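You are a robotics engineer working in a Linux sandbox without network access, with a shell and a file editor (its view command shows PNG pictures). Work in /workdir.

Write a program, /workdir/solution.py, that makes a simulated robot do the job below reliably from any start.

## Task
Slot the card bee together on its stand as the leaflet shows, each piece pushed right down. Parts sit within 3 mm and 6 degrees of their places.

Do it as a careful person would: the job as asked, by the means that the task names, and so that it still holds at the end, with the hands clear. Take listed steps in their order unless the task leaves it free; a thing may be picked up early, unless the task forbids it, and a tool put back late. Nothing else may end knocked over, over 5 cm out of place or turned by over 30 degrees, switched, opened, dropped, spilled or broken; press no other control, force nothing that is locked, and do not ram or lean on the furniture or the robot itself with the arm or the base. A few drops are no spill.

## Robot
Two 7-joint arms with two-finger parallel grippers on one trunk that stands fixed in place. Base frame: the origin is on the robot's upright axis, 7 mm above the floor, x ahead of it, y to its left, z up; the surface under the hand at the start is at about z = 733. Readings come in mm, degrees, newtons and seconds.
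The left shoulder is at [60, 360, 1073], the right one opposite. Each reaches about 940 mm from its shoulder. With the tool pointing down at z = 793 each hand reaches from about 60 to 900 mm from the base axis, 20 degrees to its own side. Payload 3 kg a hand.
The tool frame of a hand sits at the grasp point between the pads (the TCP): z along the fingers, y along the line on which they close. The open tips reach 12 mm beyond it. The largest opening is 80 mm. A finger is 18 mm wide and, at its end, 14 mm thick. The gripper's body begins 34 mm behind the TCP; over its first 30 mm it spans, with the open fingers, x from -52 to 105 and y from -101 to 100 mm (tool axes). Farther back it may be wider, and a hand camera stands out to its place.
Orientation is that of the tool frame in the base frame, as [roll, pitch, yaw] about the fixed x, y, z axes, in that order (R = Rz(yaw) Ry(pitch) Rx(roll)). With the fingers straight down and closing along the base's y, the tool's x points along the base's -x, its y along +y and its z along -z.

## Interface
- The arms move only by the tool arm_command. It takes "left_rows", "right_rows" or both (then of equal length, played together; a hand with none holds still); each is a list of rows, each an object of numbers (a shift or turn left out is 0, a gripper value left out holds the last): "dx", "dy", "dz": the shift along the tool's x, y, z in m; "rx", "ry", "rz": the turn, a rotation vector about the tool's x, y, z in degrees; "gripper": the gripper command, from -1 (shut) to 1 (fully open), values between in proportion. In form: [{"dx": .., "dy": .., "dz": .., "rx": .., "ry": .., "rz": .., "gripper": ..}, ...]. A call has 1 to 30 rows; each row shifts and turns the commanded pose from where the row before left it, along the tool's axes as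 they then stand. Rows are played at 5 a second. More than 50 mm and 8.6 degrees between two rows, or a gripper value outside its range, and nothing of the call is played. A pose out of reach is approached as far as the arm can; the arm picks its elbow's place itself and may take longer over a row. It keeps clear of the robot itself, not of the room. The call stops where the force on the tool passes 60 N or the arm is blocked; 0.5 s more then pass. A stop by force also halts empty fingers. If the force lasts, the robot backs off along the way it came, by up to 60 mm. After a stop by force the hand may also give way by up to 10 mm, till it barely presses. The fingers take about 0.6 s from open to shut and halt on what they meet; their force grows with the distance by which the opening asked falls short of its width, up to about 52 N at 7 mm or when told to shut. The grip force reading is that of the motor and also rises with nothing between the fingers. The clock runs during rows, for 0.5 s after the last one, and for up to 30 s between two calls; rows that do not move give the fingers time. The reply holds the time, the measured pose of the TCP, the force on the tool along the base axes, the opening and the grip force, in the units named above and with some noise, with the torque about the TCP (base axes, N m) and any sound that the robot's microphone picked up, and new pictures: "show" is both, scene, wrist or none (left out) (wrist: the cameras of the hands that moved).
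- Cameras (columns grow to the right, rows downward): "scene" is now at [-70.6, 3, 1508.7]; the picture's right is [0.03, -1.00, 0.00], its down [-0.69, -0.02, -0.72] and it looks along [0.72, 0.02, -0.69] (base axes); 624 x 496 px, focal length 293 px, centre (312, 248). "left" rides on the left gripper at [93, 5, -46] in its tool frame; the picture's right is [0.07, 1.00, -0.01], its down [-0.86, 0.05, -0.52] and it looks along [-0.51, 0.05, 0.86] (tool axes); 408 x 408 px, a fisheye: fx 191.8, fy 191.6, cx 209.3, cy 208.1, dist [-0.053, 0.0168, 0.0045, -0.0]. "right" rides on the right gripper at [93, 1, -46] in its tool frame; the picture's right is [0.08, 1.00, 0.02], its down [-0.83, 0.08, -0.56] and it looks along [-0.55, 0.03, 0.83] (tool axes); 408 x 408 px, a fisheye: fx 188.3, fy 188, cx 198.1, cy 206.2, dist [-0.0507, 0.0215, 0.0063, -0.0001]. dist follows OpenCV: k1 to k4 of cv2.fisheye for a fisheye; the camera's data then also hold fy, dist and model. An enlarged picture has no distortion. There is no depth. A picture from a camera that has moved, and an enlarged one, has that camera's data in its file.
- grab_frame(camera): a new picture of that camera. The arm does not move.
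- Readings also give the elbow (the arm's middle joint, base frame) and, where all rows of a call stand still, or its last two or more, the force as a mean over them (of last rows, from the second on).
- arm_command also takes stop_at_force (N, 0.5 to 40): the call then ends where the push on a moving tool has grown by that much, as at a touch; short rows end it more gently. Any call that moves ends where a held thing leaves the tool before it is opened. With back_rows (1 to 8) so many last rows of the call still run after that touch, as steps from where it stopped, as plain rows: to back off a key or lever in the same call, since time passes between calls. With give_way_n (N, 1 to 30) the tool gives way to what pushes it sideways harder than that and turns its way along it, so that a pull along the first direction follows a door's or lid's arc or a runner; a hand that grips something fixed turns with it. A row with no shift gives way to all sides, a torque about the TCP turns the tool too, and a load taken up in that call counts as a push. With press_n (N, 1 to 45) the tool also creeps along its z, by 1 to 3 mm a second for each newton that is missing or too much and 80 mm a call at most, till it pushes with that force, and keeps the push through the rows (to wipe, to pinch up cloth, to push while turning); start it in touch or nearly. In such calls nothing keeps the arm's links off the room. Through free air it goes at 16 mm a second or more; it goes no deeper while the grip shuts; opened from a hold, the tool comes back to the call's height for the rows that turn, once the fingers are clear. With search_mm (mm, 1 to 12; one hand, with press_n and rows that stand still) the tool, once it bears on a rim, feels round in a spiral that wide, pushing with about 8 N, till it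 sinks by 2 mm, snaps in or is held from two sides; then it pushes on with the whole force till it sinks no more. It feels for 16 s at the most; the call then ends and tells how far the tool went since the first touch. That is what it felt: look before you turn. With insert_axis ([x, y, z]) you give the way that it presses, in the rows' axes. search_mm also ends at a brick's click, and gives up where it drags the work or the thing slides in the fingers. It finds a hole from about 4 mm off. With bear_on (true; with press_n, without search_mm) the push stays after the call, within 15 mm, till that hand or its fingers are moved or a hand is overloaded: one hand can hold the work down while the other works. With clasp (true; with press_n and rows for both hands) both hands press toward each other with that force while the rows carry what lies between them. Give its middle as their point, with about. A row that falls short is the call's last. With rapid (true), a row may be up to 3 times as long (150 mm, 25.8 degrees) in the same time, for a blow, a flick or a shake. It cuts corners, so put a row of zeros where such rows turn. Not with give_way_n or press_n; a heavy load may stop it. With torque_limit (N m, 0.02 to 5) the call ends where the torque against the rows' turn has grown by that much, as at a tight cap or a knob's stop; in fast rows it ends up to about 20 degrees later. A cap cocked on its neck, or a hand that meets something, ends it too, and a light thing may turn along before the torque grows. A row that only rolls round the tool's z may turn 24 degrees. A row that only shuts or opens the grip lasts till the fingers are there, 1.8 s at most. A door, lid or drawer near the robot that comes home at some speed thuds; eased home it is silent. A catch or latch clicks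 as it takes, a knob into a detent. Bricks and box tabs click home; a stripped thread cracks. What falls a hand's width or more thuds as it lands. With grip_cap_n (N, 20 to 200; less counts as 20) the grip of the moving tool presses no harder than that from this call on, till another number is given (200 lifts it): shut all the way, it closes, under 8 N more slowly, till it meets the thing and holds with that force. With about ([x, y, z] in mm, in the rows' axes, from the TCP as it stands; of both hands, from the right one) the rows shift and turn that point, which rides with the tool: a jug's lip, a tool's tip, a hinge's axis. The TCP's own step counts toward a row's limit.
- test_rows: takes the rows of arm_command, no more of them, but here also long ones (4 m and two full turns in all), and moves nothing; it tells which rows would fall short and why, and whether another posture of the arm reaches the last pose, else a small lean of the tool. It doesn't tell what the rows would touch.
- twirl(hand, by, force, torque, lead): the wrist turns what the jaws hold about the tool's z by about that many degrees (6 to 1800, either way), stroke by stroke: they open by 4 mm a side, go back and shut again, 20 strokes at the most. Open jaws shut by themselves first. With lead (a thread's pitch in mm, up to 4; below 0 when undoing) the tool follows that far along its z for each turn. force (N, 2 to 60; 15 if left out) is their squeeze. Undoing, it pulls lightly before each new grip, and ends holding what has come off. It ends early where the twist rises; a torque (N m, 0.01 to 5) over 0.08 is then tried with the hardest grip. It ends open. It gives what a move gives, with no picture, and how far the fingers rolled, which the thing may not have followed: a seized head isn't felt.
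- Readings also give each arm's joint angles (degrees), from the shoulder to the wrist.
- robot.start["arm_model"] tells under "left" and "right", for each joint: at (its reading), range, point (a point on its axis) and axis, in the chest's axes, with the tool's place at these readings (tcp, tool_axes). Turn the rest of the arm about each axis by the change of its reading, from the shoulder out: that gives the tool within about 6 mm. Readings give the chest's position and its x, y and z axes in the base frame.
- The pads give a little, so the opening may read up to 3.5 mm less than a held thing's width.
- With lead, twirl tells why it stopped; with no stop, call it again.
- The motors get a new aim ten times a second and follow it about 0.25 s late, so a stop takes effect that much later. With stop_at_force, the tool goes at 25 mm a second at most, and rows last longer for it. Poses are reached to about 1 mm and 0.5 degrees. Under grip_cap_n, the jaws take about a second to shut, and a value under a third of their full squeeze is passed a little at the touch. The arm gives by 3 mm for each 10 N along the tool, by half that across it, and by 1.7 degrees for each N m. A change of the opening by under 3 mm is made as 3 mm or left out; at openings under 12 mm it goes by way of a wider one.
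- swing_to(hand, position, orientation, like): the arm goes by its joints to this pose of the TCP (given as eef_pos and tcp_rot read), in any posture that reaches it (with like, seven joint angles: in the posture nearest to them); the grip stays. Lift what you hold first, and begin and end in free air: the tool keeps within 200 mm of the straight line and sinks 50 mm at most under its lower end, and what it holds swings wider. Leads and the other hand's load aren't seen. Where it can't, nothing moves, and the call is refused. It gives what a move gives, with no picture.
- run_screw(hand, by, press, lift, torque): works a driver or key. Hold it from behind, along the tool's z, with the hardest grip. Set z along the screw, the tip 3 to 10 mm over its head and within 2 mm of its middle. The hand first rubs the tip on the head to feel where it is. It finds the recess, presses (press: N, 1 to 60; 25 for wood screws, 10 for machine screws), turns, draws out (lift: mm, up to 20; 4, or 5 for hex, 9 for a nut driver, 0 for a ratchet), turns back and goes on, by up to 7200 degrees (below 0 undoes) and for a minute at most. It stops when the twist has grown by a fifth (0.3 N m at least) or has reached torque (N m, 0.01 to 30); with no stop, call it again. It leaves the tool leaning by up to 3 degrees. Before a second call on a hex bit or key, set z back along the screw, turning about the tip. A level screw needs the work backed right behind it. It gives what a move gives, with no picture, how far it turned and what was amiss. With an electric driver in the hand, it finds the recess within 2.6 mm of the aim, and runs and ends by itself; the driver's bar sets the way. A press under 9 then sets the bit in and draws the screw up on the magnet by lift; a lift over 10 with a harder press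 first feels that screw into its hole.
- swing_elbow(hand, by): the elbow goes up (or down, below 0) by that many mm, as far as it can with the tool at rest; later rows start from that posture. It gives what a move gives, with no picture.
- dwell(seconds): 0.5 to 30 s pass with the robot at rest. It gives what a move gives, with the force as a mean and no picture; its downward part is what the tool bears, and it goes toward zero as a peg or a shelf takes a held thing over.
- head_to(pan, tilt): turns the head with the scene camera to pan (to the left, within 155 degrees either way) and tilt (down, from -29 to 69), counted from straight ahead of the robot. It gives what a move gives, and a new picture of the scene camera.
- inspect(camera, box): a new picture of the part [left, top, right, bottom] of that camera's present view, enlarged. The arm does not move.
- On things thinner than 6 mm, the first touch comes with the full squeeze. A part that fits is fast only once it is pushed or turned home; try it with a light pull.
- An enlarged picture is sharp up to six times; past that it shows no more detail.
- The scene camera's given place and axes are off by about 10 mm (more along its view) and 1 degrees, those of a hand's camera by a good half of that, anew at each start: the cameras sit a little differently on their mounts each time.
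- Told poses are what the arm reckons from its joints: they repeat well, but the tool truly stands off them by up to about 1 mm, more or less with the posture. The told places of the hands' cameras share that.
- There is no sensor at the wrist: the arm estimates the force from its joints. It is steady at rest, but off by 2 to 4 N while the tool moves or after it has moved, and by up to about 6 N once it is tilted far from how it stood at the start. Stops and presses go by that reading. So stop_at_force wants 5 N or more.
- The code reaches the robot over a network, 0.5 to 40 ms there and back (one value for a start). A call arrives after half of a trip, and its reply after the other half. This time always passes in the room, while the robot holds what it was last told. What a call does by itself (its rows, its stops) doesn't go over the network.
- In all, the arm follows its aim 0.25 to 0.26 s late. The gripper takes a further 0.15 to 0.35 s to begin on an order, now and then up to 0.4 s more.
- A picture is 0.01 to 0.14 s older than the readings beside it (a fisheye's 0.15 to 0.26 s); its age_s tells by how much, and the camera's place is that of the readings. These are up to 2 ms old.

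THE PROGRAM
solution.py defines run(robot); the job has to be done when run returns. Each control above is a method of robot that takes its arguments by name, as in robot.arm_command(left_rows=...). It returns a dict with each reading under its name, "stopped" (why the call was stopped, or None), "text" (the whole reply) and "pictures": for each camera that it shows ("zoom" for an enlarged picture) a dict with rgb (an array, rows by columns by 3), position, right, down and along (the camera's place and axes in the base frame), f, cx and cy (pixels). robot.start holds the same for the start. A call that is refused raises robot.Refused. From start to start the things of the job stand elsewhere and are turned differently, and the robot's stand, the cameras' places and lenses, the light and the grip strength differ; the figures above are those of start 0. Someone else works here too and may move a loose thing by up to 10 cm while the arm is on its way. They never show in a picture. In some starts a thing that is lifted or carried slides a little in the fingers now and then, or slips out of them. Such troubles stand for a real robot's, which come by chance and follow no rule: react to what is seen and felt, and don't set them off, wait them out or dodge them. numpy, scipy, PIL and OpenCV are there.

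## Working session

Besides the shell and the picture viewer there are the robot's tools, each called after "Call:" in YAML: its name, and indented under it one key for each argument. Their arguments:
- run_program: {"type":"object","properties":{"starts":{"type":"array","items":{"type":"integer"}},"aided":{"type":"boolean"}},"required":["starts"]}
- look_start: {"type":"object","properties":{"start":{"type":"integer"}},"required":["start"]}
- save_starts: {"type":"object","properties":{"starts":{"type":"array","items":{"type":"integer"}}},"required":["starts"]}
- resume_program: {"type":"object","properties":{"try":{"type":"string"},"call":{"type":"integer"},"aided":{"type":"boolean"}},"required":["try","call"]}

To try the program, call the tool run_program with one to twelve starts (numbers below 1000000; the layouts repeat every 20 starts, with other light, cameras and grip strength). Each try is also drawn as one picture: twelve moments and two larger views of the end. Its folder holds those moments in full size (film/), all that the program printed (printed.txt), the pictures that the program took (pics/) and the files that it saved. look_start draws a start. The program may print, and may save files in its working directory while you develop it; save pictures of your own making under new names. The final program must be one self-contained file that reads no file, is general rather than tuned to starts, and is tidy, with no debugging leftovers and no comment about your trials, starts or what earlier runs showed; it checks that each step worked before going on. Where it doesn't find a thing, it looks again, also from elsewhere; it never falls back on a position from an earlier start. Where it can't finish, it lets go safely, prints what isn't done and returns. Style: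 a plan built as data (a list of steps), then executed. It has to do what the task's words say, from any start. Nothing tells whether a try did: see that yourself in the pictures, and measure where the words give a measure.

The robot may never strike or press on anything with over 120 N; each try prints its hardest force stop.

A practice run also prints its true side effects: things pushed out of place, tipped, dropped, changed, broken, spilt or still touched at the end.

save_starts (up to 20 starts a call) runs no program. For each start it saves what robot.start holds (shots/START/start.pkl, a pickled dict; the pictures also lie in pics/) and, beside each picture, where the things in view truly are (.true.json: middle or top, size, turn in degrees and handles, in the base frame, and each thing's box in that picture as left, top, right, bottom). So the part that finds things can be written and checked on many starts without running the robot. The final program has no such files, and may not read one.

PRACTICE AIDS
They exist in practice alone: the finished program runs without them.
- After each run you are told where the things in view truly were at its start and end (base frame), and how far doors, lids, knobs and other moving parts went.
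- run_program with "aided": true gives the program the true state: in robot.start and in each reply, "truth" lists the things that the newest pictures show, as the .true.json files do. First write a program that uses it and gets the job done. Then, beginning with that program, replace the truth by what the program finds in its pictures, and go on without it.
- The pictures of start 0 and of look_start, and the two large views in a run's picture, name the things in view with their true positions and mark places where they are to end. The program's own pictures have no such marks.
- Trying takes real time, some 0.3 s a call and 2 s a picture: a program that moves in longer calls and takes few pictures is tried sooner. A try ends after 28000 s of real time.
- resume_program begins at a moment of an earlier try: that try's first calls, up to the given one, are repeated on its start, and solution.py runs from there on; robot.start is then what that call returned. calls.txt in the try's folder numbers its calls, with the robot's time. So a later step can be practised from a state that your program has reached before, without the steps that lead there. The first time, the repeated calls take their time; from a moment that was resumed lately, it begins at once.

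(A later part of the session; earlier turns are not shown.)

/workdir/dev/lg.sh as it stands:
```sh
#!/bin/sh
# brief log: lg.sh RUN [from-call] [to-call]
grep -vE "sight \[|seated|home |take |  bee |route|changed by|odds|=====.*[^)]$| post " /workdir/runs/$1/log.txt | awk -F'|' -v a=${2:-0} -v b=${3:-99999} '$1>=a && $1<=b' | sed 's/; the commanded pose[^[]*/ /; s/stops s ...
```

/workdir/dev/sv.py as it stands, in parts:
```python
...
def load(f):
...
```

Call:
run_program:
  starts: [101,103,105,107,108,110]

```text
start 101: the program ran to its end; ended at 1005 s after 726 calls; force stops 0; side effects: none; picture: runs/021_start101/film.png
truly, at the start (base frame, mm): bee stand middle [718.0, -176.0, 765.0], turned -139.0 degrees; card bee body middle [787.0, 164.0, 800.0], turned -77.0 degrees; small black card disc middle [617.0, 218.0, 782.0], turned 103.0 degrees; yellow card disc middle [639.0, 143.0, 788.0], turned 108.0 degrees; large black card disc middle [627.0, 176.0, 792.0], turned 103.0 degrees; yellow card disc middle [657.0, 47.0, 788.0], turned 103.0 degrees; small black card disc middle [647.0, 90.0, 782.0], turned 103.0 degrees; card wing middle [714.0, 221.0, 797.0], turned -77.0 degrees; card wing middle [733.0, 140.0, 797.0], turned -77.0 degrees; card feeler piece middle [735.0, 22.0, 787.0], turned -75.0 degrees; bee leaflet middle [956.0, -137.0, 882.0], turned -95.0 degrees; bee parts rack middle [699.0, 132.0, 761.0], turned -77.0 degrees; crimper frame middle [893.0, -239.0, 1432.0], turned -94.0 degrees
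truly, at the end (base frame, mm): bee stand middle [500.0, -182.0, 765.0], turned -65.0 degrees; card bee body middle [500.0, -181.0, 806.0], turned -65.0 degrees; small black card disc middle [485.0, -150.0, 824.0], turned 115.0 degrees; yellow card disc middle [495.0, -171.0, 825.0], turned -65.0 degrees; large black card disc middle [505.0, -193.0, 825.0], turned 115.0 degrees; yellow card disc middle [515.0, -214.0, 825.0], turned -65.0 degrees; small black card disc middle [525.0, -235.0, 824.0], turned 115.0 degrees; card wing middle [521.0, -185.0, 871.0], turned -65.0 degrees; card wing middle [488.0, -201.0, 871.0], turned -65.0 degrees; card feeler piece middle [469.0, -115.0, 853.0], turned 115.0 degrees
check the whole bee: the fingers met something at the large black disc
check the whole bee: the fingers met something at the large black disc
check the whole bee: the large black disc does not sit true
check the whole bee: the yellow disc does not sit true
check the whole bee: the yellow disc does not sit true
check the whole bee: the yellow disc does not sit true
check the whole bee: the yellow disc does not sit true
check the whole bee: the yellow disc does not sit true
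Not done: check the whole bee

start 103: the program ran to its end; ended at 573 s after 362 calls; force stops 0; side effects: none; picture: runs/021_start103/film.png
truly, at the start (base frame, mm): bee stand middle [666.0, -46.0, 747.0], turned -93.0 degrees; card bee body middle [720.0, 214.0, 782.0], turned -92.0 degrees; small black card disc middle [572.0, 315.0, 763.0], turned 99.0 degrees; yellow card disc middle [582.0, 218.0, 770.0], turned 92.0 degrees; large black card disc middle [579.0, 250.0, 773.0], turned 84.0 degrees; yellow card disc middle [585.0, 141.0, 770.0], turned 87.0 degrees; small black card disc middle [587.0, 165.0, 763.0], turned 97.0 degrees; card wing middle [673.0, 289.0, 779.0], turned -88.0 degrees; card wing middle [676.0, 207.0, 779.0], turned -88.0 degrees; card feeler piece middle [655.0, 93.0, 769.0], turned 92.0 degrees; bee parts rack middle [642.0, 206.0, 743.0], turned -88.0 degrees
truly, at the end (base frame, mm): bee stand middle [540.0, -150.0, 747.0], turned -66.0 degrees; card bee body middle [540.0, -149.0, 787.0], turned -66.0 degrees; small black card disc middle [377.0, 658.0, 733.0], turned -56.0 degrees; yellow card disc middle [535.0, -139.0, 806.0], turned 114.0 degrees; large black card disc middle [545.0, -160.0, 806.0], turned 115.0 degrees; yellow card disc middle [554.0, -182.0, 806.0], turned -65.0 degrees; small black card disc middle [587.0, 165.0, 763.0], turned 97.0 degrees; card wing middle [673.0, 289.0, 779.0], turned -88.0 degrees; card wing middle [676.0, 207.0, 779.0], turned -88.0 degrees; card feeler piece middle [655.0, 93.0, 769.0], turned 92.0 degrees
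front small disc: the left arm fell short of its aim
front small disc: the left arm fell short of its aim
front small disc: the left arm fell short of its aim
front small disc: the left arm fell short of its aim
front small disc: the left arm fell short of its aim
front small disc: the left arm fell short of its aim
front small disc: the left arm fell short of its aim
front small disc: the left arm fell short of its aim
Not done: front small disc; rear small disc; feelers onto the head; check what the wings will cover; far wing; near wing; slide the rack back; check the whole bee

start 105: the program ran to its end; ended at 647 s after 486 calls; force stops 0; side effects: none; picture: runs/021_start105/film.png
truly, at the start (base frame, mm): bee stand middle [646.0, -96.0, 747.0], turned -96.0 degrees; card bee body middle [696.0, 231.0, 780.0], turned -76.0 degrees; small black card disc middle [542.0, 269.0, 762.0], turned 89.0 degrees; yellow card disc middle [554.0, 200.0, 769.0], turned 104.0 degrees; large black card disc middle [544.0, 241.0, 772.0], turned 104.0 degrees; yellow card disc middle [582.0, 108.0, 769.0], turned 99.0 degrees; small black card disc middle [570.0, 148.0, 762.0], turned 98.0 degrees; card wing middle [626.0, 284.0, 777.0], turned -76.0 degrees; card wing middle [644.0, 208.0, 777.0], turned -76.0 degrees; card feeler piece middle [654.0, 107.0, 768.0], turned 108.0 degrees; bee parts rack middle [613.0, 200.0, 743.0], turned -76.0 degrees
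truly, at the end (base frame, mm): bee stand middle [501.0, -190.0, 747.0], turned -65.0 degrees; card bee body middle [500.0, -189.0, 786.0], turned -65.0 degrees; small black card disc middle [486.0, -160.0, 803.0], turned 115.0 degrees; yellow card disc middle [496.0, -180.0, 804.0], turned -65.0 degrees; large black card disc middle [505.0, -200.0, 804.0], turned 116.0 degrees; yellow card disc middle [514.0, -220.0, 804.0], turned 115.0 degrees; small black card disc middle [524.0, -240.0, 803.0], turned -66.0 degrees; card wing middle [519.0, -194.0, 848.0], turned -64.0 degrees; card wing middle [492.0, -208.0, 848.0], turned -64.0 degrees; card feeler piece middle [471.0, -126.0, 830.0], turned -63.0 degrees
find the things: the views of the rack and the stand do not agree
find the things: the views of the rack and the stand do not agree
find the things: the views of the rack and the stand do not agree

start 107: the program ran to its end; ended at 644 s after 473 calls; force stops 0; side effects: none; picture: runs/021_start107/film.png
truly, at the start (base frame, mm): bee stand middle [651.0, -301.0, 751.0], turned -99.0 degrees; card bee body middle [758.0, 7.0, 789.0], turned -94.0 degrees; small black card disc middle [598.0, 120.0, 769.0], turned 86.0 degrees; yellow card disc middle [591.0, 23.0, 776.0], turned 86.0 degrees; large black card disc middle [594.0, 72.0, 780.0], turned 86.0 degrees; yellow card disc middle [584.0, -73.0, 776.0], turned 86.0 degrees; small black card disc middle [585.0, -34.0, 769.0], turned 83.0 degrees; card wing middle [700.0, 91.0, 786.0], turned -94.0 degrees; card wing middle [693.0, 0.0, 786.0], turned -94.0 degrees; card feeler piece middle [659.0, -114.0, 775.0], turned 90.0 degrees; bee parts rack middle [656.0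, 3.0, 746.0], turned -94.0 degrees
truly, at the end (base frame, mm): bee stand middle [489.0, -178.0, 751.0], turned -65.0 degrees; card bee body middle [488.0, -177.0, 796.0], turned -65.0 degrees; small black card disc middle [472.0, -143.0, 816.0], turned 115.0 degrees; yellow card disc middle [483.0, -167.0, 816.0], turned 115.0 degrees; large black card disc middle [494.0, -190.0, 817.0], turned 115.0 degrees; yellow card disc middle [505.0, -213.0, 816.0], turned 115.0 degrees; small black card disc middle [516.0, -237.0, 816.0], turned 115.0 degrees; card wing middle [510.0, -182.0, 867.0], turned -65.0 degrees; card wing middle [477.0, -198.0, 867.0], turned -65.0 degrees; card feeler piece middle [454.0, -104.0, 847.0], turned 114.0 degrees
front small disc: the left arm fell short of its aim

start 108: the program ran to its end; ended at 992 s after 526 calls; force stops 1, the hardest at 60 N; side effects: none; picture: runs/021_start108/film.png
truly, at the start (base frame, mm): bee stand middle [627.0, -340.0, 749.0], turned -56.0 degrees; card bee body middle [716.0, -77.0, 783.0], turned -103.0 degrees; small black card disc middle [594.0, 42.0, 765.0], turned 77.0 degrees; yellow card disc middle [572.0, -29.0, 771.0], turned 74.0 degrees; large black card disc middle [592.0, 7.0, 775.0], turned 77.0 degrees; yellow card disc middle [557.0, -110.0, 771.0], turned 86.0 degrees; small black card disc middle [565.0, -80.0, 765.0], turned 77.0 degrees; card wing middle [677.0, 3.0, 780.0], turned -103.0 degrees; card wing middle [659.0, -74.0, 780.0], turned -103.0 degrees; card feeler piece middle [611.0, -175.0, 771.0], turned 77.0 degrees; bee parts rack middle [628.0, -66.0, 746.0], turned -103.0 degrees; bee leaflet middle [875.0, -352.0, 867.0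], turned -95.0 degrees
truly, at the end (base frame, mm): bee stand middle [460.0, -221.0, 749.0], turned -65.0 degrees; card bee body middle [478.0, 541.0, 736.0], turned -126.0 degrees; small black card disc middle [606.0, 203.0, 765.0], turned 71.0 degrees; yellow card disc middle [578.0, 135.0, 771.0], turned 68.0 degrees; large black card disc middle [601.0, 168.0, 775.0], turned 71.0 degrees; yellow card disc middle [555.0, 56.0, 771.0], turned 80.0 degrees; small black card disc middle [566.0, 85.0, 765.0], turned 71.0 degrees; card wing middle [685.0, 157.0, 780.0], turned -109.0 degrees; card wing middle [660.0, 82.0, 780.0], turned -108.0 degrees; card feeler piece middle [603.0, -15.0, 771.0], turned 71.0 degrees
body into the stand: the left arm was stopped on its way
body into the stand: the body did not slide along
body into the stand: the body did not slide along
body into the stand: the body did not slide along
body into the stand: the body did not slide along
body into the stand: the body did not slide along
body into the stand: the body did not slide along
body into the stand: the body could not be slid to the edge
Not done: body into the stand; large disc onto the middle; front yellow disc; rear yellow disc; front small disc; rear small disc; feelers onto the head; check what the wings will cover; far wing; near wing; slide the rack back; check the whole bee

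start 110: the program ran to its end; ended at 1598 s after 868 calls; force stops 0; side effects: none; picture: runs/021_start110/film.png
truly, at the start (base frame, mm): bee stand middle [709.0, -172.0, 746.0], turned -87.0 degrees; card bee body middle [801.0, 133.0, 780.0], turned -94.0 degrees; small black card disc middle [658.0, 204.0, 762.0], turned 96.0 degrees; yellow card disc middle [665.0, 127.0, 769.0], turned -83.0 degrees; large black card disc middle [668.0, 171.0, 772.0], turned 95.0 degrees; yellow card disc middle [676.0, 44.0, 769.0], turned 96.0 degrees; small black card disc middle [665.0, 91.0, 762.0], turned 114.0 degrees; card wing middle [750.0, 196.0, 777.0], turned -84.0 degrees; card wing middle [759.0, 117.0, 777.0], turned -84.0 degrees; card feeler piece middle [753.0, -4.0, 768.0], turned -84.0 degrees; bee parts rack middle [726.0, 113.0, 743.0], turned -84.0 degrees
truly, at the end (base frame, mm): bee stand middle [663.0, -86.0, 746.0], turned -54.0 degrees; card bee body middle [363.0, 597.0, 733.0], turned -114.0 degrees; small black card disc middle [641.0, 329.0, 762.0], turned 96.0 degrees; yellow card disc middle [649.0, 253.0, 769.0], turned -83.0 degrees; large black card disc middle [652.0, 297.0, 772.0], turned 95.0 degrees; yellow card disc middle [660.0, 169.0, 769.0], turned 96.0 degrees; small black card disc middle [648.0, 217.0, 762.0], turned 114.0 degrees; card wing middle [734.0, 321.0, 777.0], turned -83.0 degrees; card wing middle [743.0, 242.0, 777.0], turned -83.0 degrees; card feeler piece middle [737.0, 121.0, 768.0], turned -84.0 degrees
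set out the stand: the stand's block is not between the fingers
body into the stand: the left arm was stopped on its way
body into the stand: the left arm fell short of its aim
body into the stand: the left arm fell short of its aim
body into the stand: the body did not slide along
body into the stand: the body did not slide along
body into the stand: the left arm fell short of its aim
body into the stand: the left arm fell short of its aim
body into the stand: the left arm fell short of its aim
Not done: body into the stand; large disc onto the middle; front yellow disc; rear yellow disc; front small disc; rear small disc; feelers onto the head; check what the wings will cover; far wing; near wing; slide the rack back; check the whole bee
```

```bash
cd /workdir && dev/lg.sh 021_start103 | head -40; echo; dev/lg.sh 021_start107 | head -40
```

```text
35|68s survey [0.87, 0.94, 0.81, 0.81, 0.85, 0.79, 0.86, 0.8, 0.91, 0.94, 0.79] [d001]
210|318s ! arm_command {} [505.1, -18.3, 837.1] [-0.6, 0.5, 0.2] 1.9
211|319s ! arm_command {} [505.3, -17.4, 838.3] [-0.3, 0.1, -0.3] 1.9
211|319s TROUBLE the left arm fell short of its aim
211|319s ===== front small disc (recover)
214|323s ! arm_command {} [505.4, -17.4, 843.2] [-0.4, -0.5, -0.4] 1.9
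216|330s elbow left [ -21.2 666.2 1152. ] [ -15.2 520.2 1348.1]
225|343s refind stand [ 539.6 -148.7 733.4] [0.77, 0.87, 0.92, 0.93, 0.94] [d020]
231|362s ! arm_command {} [532.5, -89.4, 909.9] [-0.4, -0.1, -0.6] 1.9
231|362s TROUBLE the left arm fell short of its aim
231|362s ===== front small disc (recover)
234|367s ! arm_command {} [538.8, -85.4, 936.7] [-1.4, -0.7, -1.3] 1.9
236|374s elbow left [ -16. 670. 1143.9] [ -14. 527. 1344.]
245|390s refind stand [ 540. -148.9 733.4] [0.88, 0.88, 0.94, 0.92, 0.94] [d022]
251|409s ! arm_command {} [533.2, -89.1, 911.7] [-0.7, -1.5, -0.7] 1.9
251|409s TROUBLE the left arm fell short of its aim
251|409s ===== front small disc (recover)
254|415s ! arm_command {} [541.1, -84.8, 944.4] [-1.8, -0.9, -2.0] 1.9
256|421s elbow left [ -18. 667.1 1153. ] [ -11.9 518.8 1349.3]
265|436s refind stand [ 539.9 -148.9 733.4] [0.81, 0.88, 0.92, 0.92, 0.94] [d024]
271|456s ! arm_command {} [535.6, -88.1, 909.5] [-0.4, 0.2, 0.5] 1.9
271|456s TROUBLE the left arm fell short of its aim
271|456s ===== front small disc (recover)
274|462s ! arm_command {} [543.5, -84, 942.0] [-0.3, -2, -0.1] 1.9
276|469s elbow left [ -17.1 667.9 1148. ] [ -11.8 524. 1346.1]
285|486s refind stand [ 540.1 -149. 733.4] [0.9, 0.89, 0.93, 0.92, 0.94] [d026]
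291|505s ! arm_command {} [532.4, -89.6, 910.7] [0.1, 0.6, -0.1] 1.9
291|505s TROUBLE the left arm fell short of its aim
291|505s ===== front small disc (recover)
294|511s ! arm_command {} [539.5, -85.3, 937.7] [0.8, -0.2, -1.9] 1.9
296|519s elbow left [ -14.9 669.1 1146.8] [ -13.1 524.9 1344.9]
305|535s refind stand [ 540. -149.1 733.4] [0.86, 0.89, 0.93, 0.9, 0.92] [d028]
311|555s ! arm_command {} [532.1, -90.2, 907.1] [-1.1, -0.6, -0.2] 1.9
311|555s TROUBLE the left arm fell short of its aim
311|555s ===== front small disc (recover)
314|561s ! arm_command {} [540.2, -84.9, 939.8] [0.2, -1.3, 0.5] 1.9
316|567s elbow left [ -17.1 668.9 1145.9] [ -13. 523.9 1345.9]
325|583s refind stand [ 540.1 -149.1 733.4] [0.82, 0.87, 0.92, 0.92, 0.94] [d030]
331|600s ! arm_command {} [532.3, -89.9, 908.6] [-0.8, -0.5, -1.2] 1.9
331|600s TROUBLE the left arm fell short of its aim

35|71s survey [0.84, 0.91, 0.82, 0.8, 0.83, 0.85, 0.83, 0.9, 0.92, 0.88, 0.94] [d001]
44|161s drag rack [ 0.9 0.4 2.1 0.1 0.1 -0.1] [-4. 0. 4.1 0.1 -0.4 0.1] [ 0.8 -4.2 18.8]
56|180s refind rack [658.7 181.8 736.3] [0.84, 0.86, 0.78, 0.82, 0.82, 0.89, 0.88, 0.93, 0.92, 0.95] [d002]
244|416s ! arm_command {} [456.7, -91.5, 899.9] [0.6, 0.3, -1.2] 2.2
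244|416s TROUBLE the left arm fell short of its aim
244|416s ===== front small disc (recover)
249|429s elbow left [ -22. 664.9 1156.1] [ -12. 504.9 1357. ]
258|446s refind stand [ 488. -176. 734.8] [0.91, 0.91, 0.96, 0.93, 0.95] [d023]
373|613s inspected [d036]
447|765s drag rack [ 0.6 0.1 1.2 0.1 -0. -0.1] [ 1.3 0.9 1.7 0.1 -0.2 -0. ] [0.7 2.8 9.5]
451|770s elbow left [ -28.2 570.9 1306. ] [ 22.1 413.9 1393. ]
460|778s refind rack [653.4 13. 735.5] [0.89] [d045]
470|787s inspected [d047]
473|792s END k 1.065 z 735.5 slab [257.5 634. 735.5] -0.5 cpu 64
```

```bash
cd /workdir && dev/lg.sh 021_start108 | head -60; echo; dev/lg.sh 021_start110 | head -60
```

```text
35|63s survey [0.83, 0.94, 0.83, 0.8, 0.83, 0.79, 0.9, 0.82, 0.92, 0.95, 0.92] [d001]
44|145s drag rack [ 0. -0.5 0.1 -0. 0.1 -0.3] [-0.5 -5.2 0.8 0.3 -0. -0.4] [ 0.7 -2.6 3. ]
56|161s refind rack [626.7 89.2 734.7] [0.86, 0.82, 0.83, 0.79, 0.81, 0.92, 0.88, 0.9, 0.92, 0.93] [d002]
83|197s ! arm_command {} stopped in row 18 (left hand): the held thing left the tool [551.5, -177.5, 847.2] [1.1, -0.7, 0.4] 0.0
83|197s TROUBLE the left arm was stopped on its way
83|197s ===== body into the stand (recover)
96|210s refind stand [ 460.3 -221. 736.4] [0.94] [d005]
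106|221s refind rack [626.5 89.2 736.4] [0.85, 0.82, 0.83, 0.75, 0.9, 0.86, 0.94, 0.9, 0.92] [d006]
118|240s seek body [ 552. -168. 739.4] [ 522.2 -170.9 738.1] [0, -0, 1.0] 0.7928512692451477 [d007]
122|250s slide 89.99999999999999 [[523, -176, 17.0], [396, 19, 17.0], [450, 440, 17.0]]
132|285s drag body [ 0.9 0.4 1.7 0.1 -0.4 0.3] [ 1.3 1.2 4.7 0. 0.3 -0.3] [ 2. -2.8 5. ]
137|289s lying [ 59.9 0. 47. 0. 163.1 -0. ] 0.0009504460970689763 [d009]
137|289s TROUBLE the body did not slide along
137|289s ===== body into the stand (recover)
149|299s refind stand [ 460. -221. 736.4] [0.92] [d010]
159|309s refind rack [626.5 89.2 736.4] [0.85, 0.82, 0.83, 0.81, 0.9, 0.9, 0.9, 0.93, 0.93] [d011]
171|330s seek body [480. -24. 739.4] [446.7 -31.6 737.8] [0, -0, 1.0] 0.8035712838172913 [d012]
175|337s slide 89.99999999999999 [[448, -24, 17.0], [408, 46, 17.0], [437, 440, 17.0]]
183|371s drag body [-0. 0.1 2.3 -0.1 0.1 0. ] [-1. -0.8 4.9 0.3 -0.1 0.1] [ 0.5 -3.5 4.6]
188|376s lying [ 56.6 0. 53. 0. 157.9 0. ] 0.001144822713656831 [d014]
188|376s TROUBLE the body did not slide along
188|376s ===== body into the stand (recover)
200|386s refind stand [ 460.1 -221.2 736.4] [0.92] [d015]
210|398s refind rack [627.8 92.1 736.4] [0.84, 0.75, 0.86, 0.8, 0.86, 0.85, 0.95, 0.86, 0.96] [d016]
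222|417s seek body [480. 88. 739.4] [447.1 80.8 738.2] [0.01, -0, 1.0] 0.8145124316215515 [d017]
226|425s slide 119.99999999999999 [[452, 76, 17.0], [451, 441, 17.0]]
234|449s drag body [ 1.3 0.3 1.9 0. 0.2 -0.2] [0.8 1.1 4.4 0.1 0.1 0.2] [ 2.4 -1. 0.4]
239|453s lying [ 69.1 0. -25. -0. -152. 0. ] 0.0008182263682807356 [d019]
239|453s TROUBLE the body did not slide along
239|453s ===== body into the stand (recover)
243|457s elbow left [ 166. 163. 1311.9] [ 69.9 318. 1397. ]
252|465s refind stand [ 460.2 -221.1 736.4] [0.91] [d020]
262|477s refind rack [628. 92.3 736.4] [0.84, 0.82, 0.81, 0.79, 0.89, 0.9, 0.95, 0.87, 0.95] [d021]
275|492s elbow left [ -21.1 546.1 1329. ] [ 16.8 436.1 1388. ]
275|498s seek body [472. 160. 739.4] [442.8 152.6 738.3] [0.01, -0, 1.0] 0.8189096450805664 [d022]
279|505s slide 119.99999999999999 [[447, 148, 17.0], [451, 441, 17.0]]
286|523s drag body [ 1.7 -0.1 1.8 0. 0.6 -0. ] [ 1.5 0.4 2.4 -0.1 0.1 0.2] [ 1.9 -1.2 -0.3]
291|528s lying [ 69.3 -0. -38.9 -0. -164. 0. ] 0.0007571773151218501 [d024]
291|528s TROUBLE the body did not slide along
291|528s ===== body into the stand (recover)
303|537s refind stand [ 460.1 -220.9 736.4] [0.94] [d025]
313|548s refind rack [627.9 92.1 736.4] [0.84, 0.8, 0.85, 0.78, 0.91, 0.8, 0.96, 0.9, 0.95] [d026]
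326|561s elbow left [ -19.9 540.9 1331.9] [ 6.2 457.9 1379.8]
326|568s seek body [472. 216. 739.4] [441.1 211.8 738.3] [0.01, 0, 1.0] 0.8117921948432922 [d027]
330|574s slide 119.99999999999999 [[439, 219, 17.0], [438, 440, 17.0]]
336|592s drag body [-1.2 -0.4 2. -0.1 -0.2 -0. ] [-1.9 -0.6 4.5 0.2 -0.3 0.6] [ 1.2 -0.4 0.3]
341|596s lying [32. 0. 58.1 0. 26.1 0. ] 0.0324167487754217 [d029]
341|596s TROUBLE the body did not slide along
341|596s ===== body into the stand (recover)
353|605s refind stand [ 460.2 -221. 736.4] [0.94] [d030]
363|615s refind rack [628. 92.1 736.4] [0.85, 0.83, 0.85, 0.75, 0.9, 0.85, 0.96, 0.9, 0.92] [d031]
375|633s seek body [472. 288. 739.4] [443.4 284.9 738. ] [0, -0, 1.0] 0.8209848999977112 [d032]
379|638s slide 119.99999999999999 [[448, 281, 17.0], [451, 440, 17.0]]
385|649s drag body [ 1.1 0.6 1.7 0.3 -0.3 -0.5] [ 1.6 0.1 3.4 -0.1 -0.1 -0.3] [ 1.7 -1.1 -0.5]
390|653s lying [27.3 0. 39.2 -0. 5. -0. ] 0.03138611165900792 [d034]
390|653s TROUBLE the body did not slide along
390|653s ===== body into the stand (recover)
402|663s refind stand [ 459.9 -221.1 736.4] [0.93] [d035]
413|672s elbow left [ -24.9 576. 1303.1] [ 19. 434. 1388.]
413|674s refind rack [628. 92.1 736.4] [0.85, 0.81, 0.84, 0.79, 0.89, 0.87, 0.92, 0.92, 0.94] [d036]

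35|64s survey [0.84, 0.84, 0.81, 0.83, 0.82, 0.82, 0.85, 0.85, 0.92, 0.85, 0.92] [d001]
43|133s drag rack [-0.4 0.6 0.4 0.1 -0. 0.3] [-1.9 -2.7 1. 0.2 -0.3 0.5] [ 0.9 -5.9 13.4]
55|150s refind rack [707.5 231.2 731.8] [0.82, 0.78, 0.83, 0.79, 0.84, 0.78, 0.86, 0.84, 0.86, 0.87] [d002]
61|158s TROUBLE the stand's block is not between the fingers
61|158s ===== set out the stand (recover)
74|171s refind stand [ 691.3 -245.9 731.8] [0.95] [d003]
84|182s refind rack [707.4 231. 731.8] [0.82, 0.78, 0.82, 0.81, 0.86, 0.76, 0.82, 0.87, 0.83, 0.87] [d004]
108|219s ! arm_command {} stopped in row 22 (left hand): the held thing left the tool [603.1, -109.4, 854.1] [-0.4, -0.9, 0.3] 0.0
108|219s TROUBLE the left arm was stopped on its way
108|219s ===== body into the stand (recover)
122|234s elbow right [ -30.1 -591.1 1285.9] [ 12.9 -439.8 1386.1]
122|234s refind stand [ 560.8 -130.4 732.5] [0.83] [d007]
132|243s refind rack [707.4 231. 732.5] [0.82, 0.78, 0.84, 0.84, 0.78, 0.89, 0.84, 0.81, 0.9] [d008]
144|262s seek body [ 624. -104. 735.5] [ 594.6 -104.2 753.1] [0.34, 0.16, 0.93] 0.845504105091095 [d009]
148|271s slide clear 17.968701815262097 [36.4 21. 0. ]
153|283s drag body [-1.5 -0.1 6.4 0.1 -0.2 0. ] [-2.9 -0.1 5.9 -0.3 -0.1 -0.1] [-1.3 -2.2 6.2]
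165|296s refind stand [ 591.7 -113.1 732.5] [0.92] [d011]
175|305s refind rack [707.3 231.1 732.5] [0.84, 0.81, 0.84, 0.84, 0.78, 0.81, 0.85, 0.85, 0.85] [d012]
187|325s seek body [664. -80. 735.5] [632.1 -82.9 745.8] [0.21, 0.09, 0.97] 0.8131391406059265 [d013]
187|330s slide clear 12.589955211910013 [31.2 18. 0. ]
192|344s drag body [-0.1 -0. -0.2 -0.1 0.1 0.1] [-1.7 0.2 0.7 -0.1 -0. 0.2] [ 0.4 -1.6 4.8]
204|358s refind stand [610.8 -94.4 732.5] [0.91] [d014]
214|369s refind rack [707.3 231.1 732.5] [0.83, 0.83, 0.84, 0.84, 0.76, 0.87, 0.86, 0.89, 0.86] [d015]
226|390s seek body [688. -64. 735.5] [659.4 -65.9 744.3] [0.2, 0.07, 0.98] 0.8172346949577332 [d016]
226|394s slide clear 8.945975782421128 [29. 7.8 0. ]
231|409s drag body [-0.1 0.2 0.3 0. 0.1 0. ] [-1. 0. 1.4 -0.1 -0. 0. ] [-0.4 -1.3 4.6]
243|425s refind stand [634.8 -91.1 732.5] [0.89] [d017]
253|435s refind rack [707.4 231. 732.5] [0.81, 0.81, 0.82, 0.82, 0.84, 0.87, 0.89, 0.84, 0.84] [d018]
265|456s seek body [720. -56. 735.5] [685.7 -60.9 744.5] [0.19, 0.07, 0.98] 0.8050596117973328 [d019]
265|460s slide clear 7.424793101056682 [29. 7.8 0. ]
267|468s ! arm_command {} [697.1, -67.8, 958.5] [0.9, -0.9, 0.6] 6.0
267|468s TROUBLE the left arm fell short of its aim
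267|468s ===== body into the stand (recover)
278|479s refind stand [635.1 -90.6 732.5] [0.92] [d020]
288|490s refind rack [707.5 231. 732.5] [0.8, 0.78, 0.78, 0.79, 0.89, 0.83, 0.88, 0.91, 0.85] [d021]
300|511s seek body [720. -56. 735.5] [685.9 -60.6 744.3] [0.19, 0.07, 0.98] 0.7950811386108398 [d022]
304|523s slide clear 7.491672666714351 [29. 7.8 0. ]
306|528s ! arm_command {} [698.9, -67.2, 957.3] [0.6, -0.9, -0.6] 5.2
306|528s TROUBLE the left arm fell short of its aim
306|528s ===== body into the stand (recover)
317|539s refind stand [634.8 -91.1 732.5] [0.94] [d024]
327|549s refind rack [707.4 231.1 732.5] [0.82, 0.79, 0.84, 0.84, 0.76, 0.85, 0.85, 0.84, 0.91] [d025]
339|569s seek body [720. -56. 735.5] [685.5 -60.9 744.6] [0.19, 0.07, 0.98] 0.7938237190246582 [d026]
343|579s slide clear 7.521883679697117 [29. 7.8 0. ]
348|590s drag body [-0.7 -0.2 -0.9 0.2 -0. -0.1] [ 0. -1.3 0.4 0.3 -0. -0.1] [-2.9 -2. 5.4]
360|602s refind stand [655.5 -85.7 732.5] [0.95] [d028]
370|612s refind rack [707.4 231.1 732.5] [0.84, 0.86, 0.83, 0.85, 0.75, 0.81, 0.86, 0.85, 0.86] [d029]
382|631s seek body [744. -56. 735.5] [712.1 -55.2 743.8] [0.18, 0.06, 0.98] 0.8066089153289795 [d030]
382|636s slide clear 4.915240187168964 [23.2 6.2 0. ]
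387|646s drag body [ 0.8 0.1 0.3 -0. -0.1 -0. ] [-0.5 -0.1 1.9 0. 0.3 0. ] [-1.1 -1.7 4.7]
399|657s refind stand [666.4 -78.8 732.5] [0.91] [d031]
409|667s refind rack [707.1 231.2 732.5] [0.82, 0.87, 0.81, 0.84, 0.79, 0.77, 0.85, 0.84, 0.85] [d032]
421|686s seek body [760. -48. 735.5] [729.6 -51.1 742.6] [0.17, 0.04, 0.99] 0.8270426988601685 [d033]
421|691s slide clear 3.0209128960899405 [17.4 4.7 0. ]
426|704s drag body [ 0.3 0.2 -0.1 0.3 -0.1 0.1] [ 0.6 -2.8 0.3 0. -0.3 0.2] [ 1.2 -0.2 3.7]
438|718s refind stand [676.5 -71. 732.5] [0.92] [d034]
448|727s refind rack [707.4 231. 732.5] [0.8, 0.84, 0.82, 0.79, 0.85, 0.88, 0.87, 0.87, 0.86] [d035]
460|745s seek body [776. -48. 735.5] [742.9 -44.6 742.7] [0.16, 0.04, 0.99] 0.8279743790626526 [d036]
460|749s slide clear 2.206295372623362 [17.4 4.7 0. ]
465|759s drag body [ 0.6 0.6 -0.8 0.2 0.1 0.4] [1.4 0.5 2.2 0.2 0.1 0.4] [ 1.1 -1.5 2. ]
```

```bash
cd /workdir && cat dev/x_drag.py; ls runs/021_start108/state* | head -20 | tr '\n' ' '; dev/lg.sh 021_start108 430 | grep -E "drag|miss|lying|edge" | head -40
```

```text
def MAIN(robot):
    b,done=LOAD(robot,'/workdir/runs/015_start4/state440.pkl')
    arm=b.arm; piece=[p for p in b.pieces if p.parent is b.table][0]
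    def rows(a,c,pace):
        P=[a]+poses_along(a,c,pace,pace/3)
        return [dict(zip(("dx","dy","dz","rx","ry","rz"),(step_between(*p)/(1000,1000,1000,1,1,1)).tolist())) for p in itertools.pairwise(P)]
    stops=0
    for opening,lean,pre,pace in ((14,15,1.5,10),(6,15,1.5,10),(14,35,1.5,10),(14,0,1.5,10),(6,0,1.5,10),(14,15,2.5,10),(0,15,1.5,10)):
        def at_(p,h): return pointing_down(p,h)@turn('y',-lean)@shift(x=9*np.sign(lean),z=-TIP)
        spot=piece.middle+1.5*UP
        press=at_(spot,180)
        low=np.vstack([f.skin for f in hand_parts(press,opening)[:2]])[:,2].min()-spot[2]
        press=shift(z=-low)@press
        arm.grip(opening)
        b.travel(arm,shift(z=100)@press)
        arm.go(shift(z=8)@press,pace=20)
        arm.move(shift(z=-9)@press,pace=1,stop_at_force=5)
        touch=arm.tool.place[2]; f=arm.force[2]
        arm.rise(4,pace=2); arm.settle(shift(z=touch+2-press[2,3])@press,(.5,1,0.3))
        arm.play(rows(press,shift(z=-(arm.tool.place[2]-touch+pre))@press,1.5))
        o=[f'touch {press[2,3]-touch:.1f} {f:.0f}N then {arm.force[2]:.1f}N']
        A=shift(z=-low)@at_((470,420,spot[2]),180); B=shift(z=-low)@at_((600,330,spot[2]),200); at=press; start=arm.tool.pose
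        for i in range(8):
            g=(A,B)[i%2]
            ok=arm.play(rows(at,g,pace)); at=g
            o.append(f"{'' if ok else 'STOP'}{arm.force[2]:.0f}/{arm.tool.place[2]-touch:.1f}")
            if not ok: stops+=1; break
        was=piece.pose
        piece.put(arm.tool.pose@np.linalg.inv(start)@piece.pose,b.table); b.lay_flat(piece)
        arm.rise(9,pace=1.5); arm.go(pointing_down(arm.tool.place+130*UP,180),pace=20)
        before=piece.pose
        try: b.sight_lying(piece)
        except Trouble as t:
            print(opening,pre,pace,o,t); b.take_stock()
        print(opening,lean,pre,' '.join(o),step_between(before,piece.pose)[::2])
        if stops>3: break
runs/021_start108/state0.pkl runs/021_start108/state118.pkl runs/021_start108/state137.pkl runs/021_start108/state171.pkl runs/021_start108/state188.pkl runs/021_start108/state222.pkl runs/021_start108/state239.pkl runs/021_start108/state275.pkl runs/021_start108/state291.pkl runs/021_start108/state326.pkl runs/021_start108/state341.pkl runs/021_start108/state35.pkl runs/021_start108/state375.pkl runs/021_start108/state390.pkl runs/021_start108/state425.pkl runs/021_start108/state526.pkl runs/021_start108/state56.pkl runs/021_start108/state69.pkl runs/021_start108/state83.pkl 435|712s drag body [ 1.1 0.6 1.9 -0.2 0.1 -0.3] [ 1. -1.5 2.3 0.4 -0. -0.3] [ 0.5 -3.7 4.7]
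440|716s lying [ -9.8 0. 46.3 -0. -48.6 0. ] 0.8130620718002319 [d039]
444|719s edge (0, -1, 0) [-0.1 -0.7 0. 0. 0. 0.7] [d040]
444|719s miss [ 89.5 -0. 212.7 0. -119.1 -0. ]
450|737s drag body [-1.6 0.7 1.8 0. -0.1 -0.1] [-3.3 -0. 1.7 0.5 -0.2 0. ] [ 0.9 -4.7 8.3]
455|741s lying [ 51.4 0. -15.1 -0. 77.6 0. ] 0.8118103742599487 [d041]
455|741s miss [ 75.4 0. 107.3 0. -106.4 -0. ]
460|757s drag body [ 0.1 -1.5 2.4 0. -0.2 -0. ] [-4.4 -0.3 1.5 0.4 -0. -0.5] [ 1.3 -5.7 6.5]
465|761s lying [26.9 0. 15.3 -0. 77.2 0. ] 0.8310987949371338 [d042]
465|761s miss [ 63.2 0. 57.9 0. -94.1 -0. ]
470|777s drag body [-1.7 -0.5 1.9 0. -0.1 -0.1] [-2.7 0.6 2.2 0.3 -0.4 -0.5] [ 1.3 -8.9 10.4]
475|781s lying [17.9 0. 5.1 0. 71.7 -0. ] 0.8342713117599487 [d043]
475|781s miss [ 47. 0. 48.7 0. -76.3 -0. ]
480|797s drag body [ 0. -0.1 2.2 -0. -0.2 0.2] [-2.4 0.1 2.1 0.2 -0.1 0.3] [ 2.9 -7.2 7.4]
485|801s lying [16.9 0. -8.2 -0. 62.8 -0. ] 0.8037199974060059 [d044]
485|801s miss [ 40.3 0. 57.5 0. -62.7 -0. ]
490|815s drag body [-0.1 -0. 2.4 0. -0.3 -0.2] [-3.1 -0.2 2.2 0.3 -0.3 -0.7] [ 2.3 -7.8 7.6]
495|820s lying [13.5 0. -2.3 0. 53.9 0. ] 0.8202329277992249 [d045]
495|820s miss [ 32.2 0. 51.8 0. -54.6 -0. ]
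499|830s drag body [-0.5 0.2 2.1 0. -0.2 -0. ] [-26.6 -4.5 -3.4 5.2 -0.1 -24. ] [0.7 1.1 1.1]
504|834s lying [-1.6 0. 15.3 -0. 26.5 -0. ] 0.8520340919494629 [d046]
504|834s miss [ 29.9 0. 60.3 0. -50.9 -0. ]
508|845s drag body [-1. 0.8 2.2 -0.1 -0.2 -0. ] [-1.5 1.1 2.3 0.6 0.1 -0.2] [ 2. -6.8 7. ]
513|849s lying [ 9.5 0. -0.8 -0. 45.3 0. ] 0.8303235173225403 [d047]
513|849s miss [ 26.9 0. 46.4 0. -45.5 -0. ]
517|861s drag body [-1.5 0.3 2. 0. -0.1 -0. ] [-1.6 0.3 2.5 0.5 -0.1 0.1] [ 0.5 -8.4 12. ]
522|865s lying [ 8. 0. 2.7 0. 39.8 0. ] 0.8206185698509216 [d048]
522|865s TROUBLE the body could not be slid to the edge
```

```bash
cd /workdir && dev/lg.sh 021_start101 | head -30; grep -E "  bee |seated" runs/021_start101/log.txt | sed -n 9,40p | cut -c1-150; grep -E "survey" runs/021_start105/log.txt; dev/lg.sh 021_start110 465 | grep -vE "refind|=====" | cut -c1-150 | head -50
```

```text
35|71s survey [0.81, 0.91, 0.84, 0.86, 0.8, 0.84, 0.85, 0.87, 0.88, 0.82, 0.91] [d001]
300|458s inspected [d031]
373|594s inspected [d040]
385|607s TROUBLE the fingers met something at the large black disc
385|607s ===== check the whole bee (recover)
398|626s refind stand [ 499.1 -181.4 751.5] [0.81, 0.88, 0.92, 0.89, 0.96, 0.97, 0.95, 0.94, 0.94, 0.94] [d043]
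408|636s refind rack [698. 132. 752.] [0.87] [d044]
418|646s inspected [d046]
431|660s TROUBLE the fingers met something at the large black disc
431|660s ===== check the whole bee (recover)
444|681s refind stand [ 498.8 -181.9 751.9] [0.8, 0.88, 0.85, 0.87, 0.96, 0.96, 0.93, 0.95, 0.93, 0.93] [d049]
454|691s refind rack [697.9 131.8 752.9] [0.89] [d050]
464|700s inspected [d052]
544|834s TROUBLE the large black disc does not sit true
544|834s ===== check the whole bee (recover)
557|849s refind stand [ 499.3 -181.1 751.7] [0.66, 0.88, 0.91, 0.85, 0.97, 0.97, 0.92, 0.94, 0.95, 0.93] [d061]
567|858s refind rack [697.9 131.5 754.6] [0.89] [d062]
577|867s inspected [d064]
581|871s TROUBLE the yellow disc does not sit true
581|871s ===== check the whole bee (recover)
594|884s refind stand [ 499.5 -182.2 751.3] [0.84, 0.85, 0.91, 0.88, 0.96, 0.95, 0.9, 0.92, 0.92, 0.93] [d066]
603|893s refind rack [697.9 131.4 754.6] [0.89] [d067]
613|904s inspected [d069]
617|908s TROUBLE the yellow disc does not sit true
617|908s ===== check the whole bee (recover)
629|921s refind stand [ 499.5 -182.3 750.9] [0.89, 0.87, 0.91, 0.89, 0.97, 0.95, 0.93, 0.96, 0.94, 0.9] [d071]
638|930s refind rack [697.8 131.8 754.6] [0.89] [d072]
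648|942s inspected [d074]
652|946s TROUBLE the yellow disc does not sit true
652|946s ===== check the whole bee (recover)
300|457s   bee large black disc [-0.2  0.1 -0.  -0.   0.3  0.9] 0.91
300|457s   bee yellow disc [ 0.3 -0.1 -0.   0.1  1.   0.7] 0.91
300|457s   bee yellow disc [ 0.1 -0.   0.1 -0.3  1.5 -0. ] 0.88
300|457s   bee small black disc [-0.3  0.4 -0.1 -0.2 -0.   0.2] 0.92
300|458s   bee small black disc [-0.  -0.  -0.1 -0.1  1.2  0. ] 0.82
300|458s   bee feeler piece [-0.2 -0.7 -0.   0.2 -0.1 -0.1] 0.86
335|526s seated [ 0.7  0.4 -0.5  1.5 -0.8 -0.8] [0.85, 0.81, 0.76, 0.87, 0.89, 0.87, 0.91, 0.92, 0.83] [d035]
366|588s seated [ 0.2 -0.1 -0.6 -0.3 -0.5 -0.3] [0.84, 0.86, 0.9, 0.77, 0.83, 0.87, 0.91, 0.92, 0.89, 0.85] [d039]
373|594s   bee body [ 0.5  0.2  0.4  0.1 -0.1  0.3] 0.77
373|594s   bee large black disc [ 0.   0.3 -0.   0.   0.2 -7. ] 0.94
373|594s   bee yellow disc [ 0.3 -0.2 -0.1  0.1  3.   0.8] 0.9
373|594s   bee yellow disc [ 0.  -0.1  0.  -0.1  1.2  0. ] 0.87
373|594s   bee small black disc [-0.1  0.4 -0.2 -0.3 -0.2  0. ] 0.92
373|594s   bee small black disc [ 0.2  0.1 -0.1  0.   0.9 -0. ] 0.85
373|594s   bee feeler piece [-0.2 -0.8  0.  -0.1 -0.1 -0. ] 0.89
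373|594s   bee wing [ 0.1 -0.2 -0.6  2.  -0.2 -0. ] 0.83
373|594s   bee wing [ 0.3 -0.2 -0.7 -0.2 -0.5 -0.2] 0.87
377|598s seated [ 0.2  0.3 -0.1 -0.1  0.6 -7.2] [0.74, 0.66, 0.87, 0.71, 0.8, 0.75, 0.87, 0.87, 0.86, 0.87] [d041]
418|646s   bee body [ 0.6  0.4  0.4 -0.3 -0.2 -0.1] 0.78
418|646s   bee large black disc [ 0.1  0.3 -0.1  0.   0.2 -6.8] 0.95
418|646s   bee yellow disc [ 0.1 -0.1 -0.1  0.1  3.6  0.8] 0.93
418|646s   bee yellow disc [-0.  -0.  -0.1 -0.1  0.7 -0. ] 0.86
418|646s   bee small black disc [ 0.1  0.4 -0.2 -0.2 -0.5  0. ] 0.91
418|646s   bee small black disc [ 0.3  0.1 -0.2  0.1  0.6  0.1] 0.86
418|646s   bee feeler piece [-0.2 -0.8  0.  -0.1 -0.1  0.1] 0.88
418|646s   bee wing [ 0.1 -0.1 -0.6  2.2 -0.1  0.1] 0.82
418|646s   bee wing [ 0.3  0.1 -0.6  2.5 -0.2 -0.1] 0.84
422|650s seated [ 0.2  0.1 -0.1 -0.2  0.3 -7.2] [0.72, 0.72, 0.87, 0.69, 0.82, 0.77, 0.87, 0.87, 0.84, 0.88] [d047]
464|699s   bee body [ 0.5 -0.   0.4  0.1 -0.1 -0.1] 0.77
464|699s   bee large black disc [ 0.1  0.3 -0.   0.1  0.5 -5.3] 0.93
464|699s   bee yellow disc [ 0.  -0.1 -0.1  0.2  4.1  0.6] 0.93
464|700s   bee yellow disc [-0.1  0.1  0.   0.   0.4 -0.2] 0.86
35|69s survey [0.2, 0.94, 0.47, 0.8, 0.87, 0.36, 0.44] [d001]
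69|121s survey [0.2, 0.93, 0.7, 0.36, 0.43, 0.29, 0.45] [d002]
103|173s survey [0.2, 0.92, 0.6, 0.67, 0.79, 0.43, 0.38] [d003]
137|224s survey [0.81, 0.93, 0.78, 0.8, 0.83, 0.86, 0.85, 0.82, 0.9, 0.94, 0.93] [d004]
465|759s drag body [ 0.6 0.6 -0.8 0.2 0.1 0.4] [1.4 0.5 2.2 0.2 0.1 0.4] [ 1.1 -1.5 2. ]
499|798s seek body [784. -32. 735.5] [764.1 -39.6 734.5] [0.01, 0, 1.0] 0.7979946136474609 [d039]
499|837s slide 29.999999999999996 [[760, -42, 17.0], [720, 27, 17.0], [512, 2, 17.0], [498, 595, 17.0]]
512|920s drag body [-0.2 1.3 0.8 -0.4 -0. 0.2] [ 1.7 2.7 -1.1 -0.1 0. -0.2] [ 0.3 -2.5 1.2]
517|923s lying [ 22.2 0. 68.9 -0. 103.8 0. ] 0.00026866017964004486 [d040]
517|923s TROUBLE the body did not slide along
521|927s elbow left [ 176.8 151. 1294.9] [ 68. 321.9 1397. ]
552|965s seek body [560. 176. 735.5] [534.1 155.6 733.9] [0, -0, 1.0] 0.8026049137115479 [d043]
556|972s slide 150.0 [[540, 154, 17.0], [469, 348, 17.0], [499, 597, 17.0]]
564|1005s drag body [0.6 0.1 1.1 0.2 0. 0.2] [-4. -2.4 0.7 -0.1 -0.3 0.1] [ 0.2 -1.3 0.6]
569|1008s lying [ 66.7 -0. -26.9 0. 178.7 -0. ] 0.0003446641166220022 [d045]
569|1008s TROUBLE the body did not slide along
573|1011s elbow left [ 171.1 155.9 1301.9] [ 69. 319.9 1396.9]
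604|1044s seek body [496. 424. 735.5] [483.3 390.5 733.7] [0, 0, 1.0] 0.7937805652618408 [d048]
608|1049s slide 150.0 [[477, 395, 17.0], [485, 596, 17.0]]
614|1067s drag body [-0.5 -0.1 0.8 0. -0.1 0. ] [ 0.3 -0.2 1.2 0.1 0.2 -0.2] [ 0.4 -3.7 4.9]
619|1070s lying [-6.8 0. 24.4 -0. -7.1 -0. ] 0.8098223805427551 [d050]
623|1074s edge (1, 0, 0) [-9.9 0.2 0. 0. 0. 0.7] [d051]
623|1074s miss [ -10.5 -0. 191.9 0. -127. -0. ]
629|1091s drag body [ 0.1 -0.6 1.2 0.1 0. 0. ] [-1.1 -0.2 1.2 0.2 -0.3 0. ] [ 3.9 -0.9 7.7]
634|1094s lying [13.3 -0. -6. -0. 32.7 0. ] 0.8080720901489258 [d052]
634|1095s miss [ 35.4 -0. 70.8 0. -69.7 -0. ]
639|1108s drag body [-0.5 0.1 1. 0. -0.3 -0.1] [-1.2 0.5 1.2 0.2 -0.3 0.1] [ 4.1 -2.3 8.1]
644|1112s lying [ 1. 0. -7.6 -0. 23.3 0. ] 0.8387933969497681 [d053]
644|1112s miss [ 8.4 -0. 50. 0. -23. -0. ]
648|1119s drag body [ 0.3 0.6 1.2 -0. -0.1 0. ] [-0.8 0.9 0.9 0. -0.2 -0.1] [ 2.9 -1.9 5.6]
653|1123s lying [ 0.4 0. -0.6 0. 10.1 0. ] 0.8338743448257446 [d054]
653|1123s miss [ 3.7 -0. 45. 0. -10.1 -0. ]
657|1130s drag body [-0.4 0.8 1.1 0. -0.1 -0.2] [-1.5 -0.1 0.9 -0. -0.3 -0.4] [ 5.1 -5. 8. ]
662|1133s lying [-1.3 0. -8.5 0. 0.8 0. ] 0.8329171538352966 [d055]
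662|1133s miss [-0.1 -0. 10. 0. -1. -0. ]
666|1139s drag body [-0.2 0.1 1.1 0.1 0.2 0. ] [ 0.3 0.3 1.4 0. 0.1 -0.1] [ 2.3 -1.9 2.8]
671|1142s lying [-0.6 -0. -2.9 -0. 0.2 0. ] 0.8422362208366394 [d056]
671|1142s miss [-0.7 -0. 2.4 0. -0.3 -0. ]
674|1146s ! arm_command {} [307.7, 621.3, 777.7] [3.2, -4.7, 2.8] 24.0
674|1146s TROUBLE the left arm fell short of its aim
676|1147s ! arm_command {} [306.8, 621.3, 778.9] [3.8, -4.1, 2.2] 24.0
678|1149s elbow left [ 251. 104.2 1144. ] [ 141. 196. 1343.1]
698|1164s elbow left [ 145.9 186.2 1336. ] [ 83. 288. 1391.]
710|1181s seek body [360. 608. 735.5] [357.9 607.2 735. ] [0.02, -0.01, 1.0] 0.6461297919085865 [d059]
714|1186s slide 180.0 [[353, 607, 17.0], [479, 595, 17.0]]
720|1197s drag body [-0.5 0.4 0.8 0. 0.1 0.3] [-0.2 -0.9 1.2 -0.1 0.1 0.3] [-2.2 -1.3 5.8]
725|1201s lying [ 2.8 0. 18.8 0. -1.2 -0. ] 0.8468576669692993 [d061]
729|1203s edge (1, 0, 0) [ 1.8 0.1 0. 0. 0. -0.3] [d062]
729|1203s miss [-36.5 -0. 102.4 0. 0.7 -0. ]
734|1212s drag body [ 0.6 0.6 1.1 0. 0. -0.2] [-0.4 1.8 1.2 -0. -0.3 0.1] [ 4.7 -3. 9. ]
739|1215s lying [-6.7 0. -6.9 0. -1.8 0. ] 0.8328708410263062 [d063]
739|1215s miss [-8.9 -0. 53.6 0. 2.3 -0. ]
743|1222s drag body [-0.7 -0.3 1. 0. -0.2 -0. ] [-2.6 -0.2 1. -0.1 -0.8 0.3] [ 3.7 -3. 6.9]
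748|1226s lying [-2.5 0. -8.5 -0. -1.2 -0. ] 0.8420479893684387 [d064]
```

```bash
cd /workdir && python - <<'E'
import json,glob,pickle
f=sorted(glob.glob('shots/8/pics/*scene*.true.json'))[0]
d=json.load(open(f)); print(type(d)); print(json.dumps(d)[:600])
s=pickle.load(open('shots/8/start.pkl','rb'))
print(json.dumps(s['arm_model']['left']))
print(json.dumps(s['arm_model']['right'])[:900])
E
grep -E "^2(09|10|11) " runs/021_start103/calls.txt | cut -c1-300; grep -E "^20[0-9]\|" runs/021_start103/log.txt | cut -c1-250
```

```text
<class 'dict'>
{"time_s": 0.0, "things": [{"name": "bee stand", "centre": [627.0, -340.0, 749.0], "size": [130.0, 84.0, 30.0], "yaw": -56.0, "tilt": 0, "foot_top_z": [734.0, 764.0], "box": [324, 231, 361, 260]}, {"name": "card bee body", "centre": [716.0, -77.0, 783.0], "size": [188.0, 3.0, 82.0], "yaw": -103.0, "tilt": 0, "foot_top_z": [742.0, 824.0], "box": [252, 225, 295, 238]}, {"name": "small black card disc", "centre": [594.0, 42.0, 765.0], "size": [3.0, 50.0, 47.0], "yaw": 77.0, "tilt": 0, "foot_top_z": [742.0, 788.0], "box": [241, 260, 246, 274]}, {"name": "yellow card disc", "centre": [572.0, -29.0,
{"at": [35.16, -12.95, 6.4, 135.71, 1.68, 57.2, 40.43], "range": [[-164.0, 164.0], [-99.0, 99.0], [-164.0, 164.0], [6.0, 174.0], [-164.0, 164.0], [-33.0, 179.0], [-209.0, 119.0]], "point": [[60.0, 360.0, 0.0], [60.0, 360.0, 0.0], [2.1, 400.8, 308.0], [62.1, 347.2, 326.3], [340.0, 106.9, 187.4], [340.0, 106.9, 187.4], [406.9, 49.8, 80.4]], "axis": [[0.0, 0.0, -1.0], [0.5759, 0.8175, 0.0], [0.1832, -0.129, -0.9746], [0.6612, 0.7498, 0.025], [-0.6391, 0.5455, 0.5422], [0.6494, 0.7605, 0.0004], [0.0002, -0.0007, 1.0]], "slides": [false, false, false, false, false, false, false], "tcp": [406.9, 49.9, -19.6], "tool_axes": [[-1.0, 0.0011, 0.0002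], [0.0011, 1.0, 0.0007], [-0.0002, 0.0007, -1.0]]}
{"at": [1.28, -23.59, 0.31, 151.08, 0.16, 52.49, 1.45], "range": [[-164.0, 164.0], [-99.0, 99.0], [-164.0, 164.0], [6.0, 174.0], [-164.0, 164.0], [-33.0, 179.0], [-209.0, 119.0]], "point": [[60.0, -360.0, 0.0], [60.0, -360.0, 0.0], [-66.4, -362.8, 289.6], [9.2, -360.7, 322.6], [363.9, -351.4, 154.3], [363.9, -351.4, 154.3], [451.9, -349.1, 47.4]], "axis": [[0.0, 0.0, 1.0], [-0.0224, 0.9998, 0.0], [-0.4, -0.0089, 0.9165], [-0.0272, 0.9996, -0.0021], [0.7932, 0.0203, -0.6087], [-0.0255, 0.9997, 0.0001], [0.0004, 0.0001, -1.0]], "slides": [false, false, false, false, false, false, false], "tcp": [452.0, -349.1, -52.6], "tool_axes": [[-1.0, -0.0003, -0.0004], [-0.0003, 1.0, 0.0001], [0.0004, 0.0001, -1.0]]}
209 284.3 s arm_command
210 290.4 s arm_command
211 291.1 s arm_command
204|305s take small black disc [ 1.   0.2  0.1  0.  -0.5 -0.5] [ 0.5  0.6  0.6 -0.3 -0.1 -0.2] [ 0.2 -0.2 -1.5] [0.94, 0.93] 25 [d019]
208|308s route [[554.0, 313.0, 76.0], [474.0, 301.0, 76.0], [487.0, 20.0, 76.0], [543.0, -111.0, 177.0]]
```

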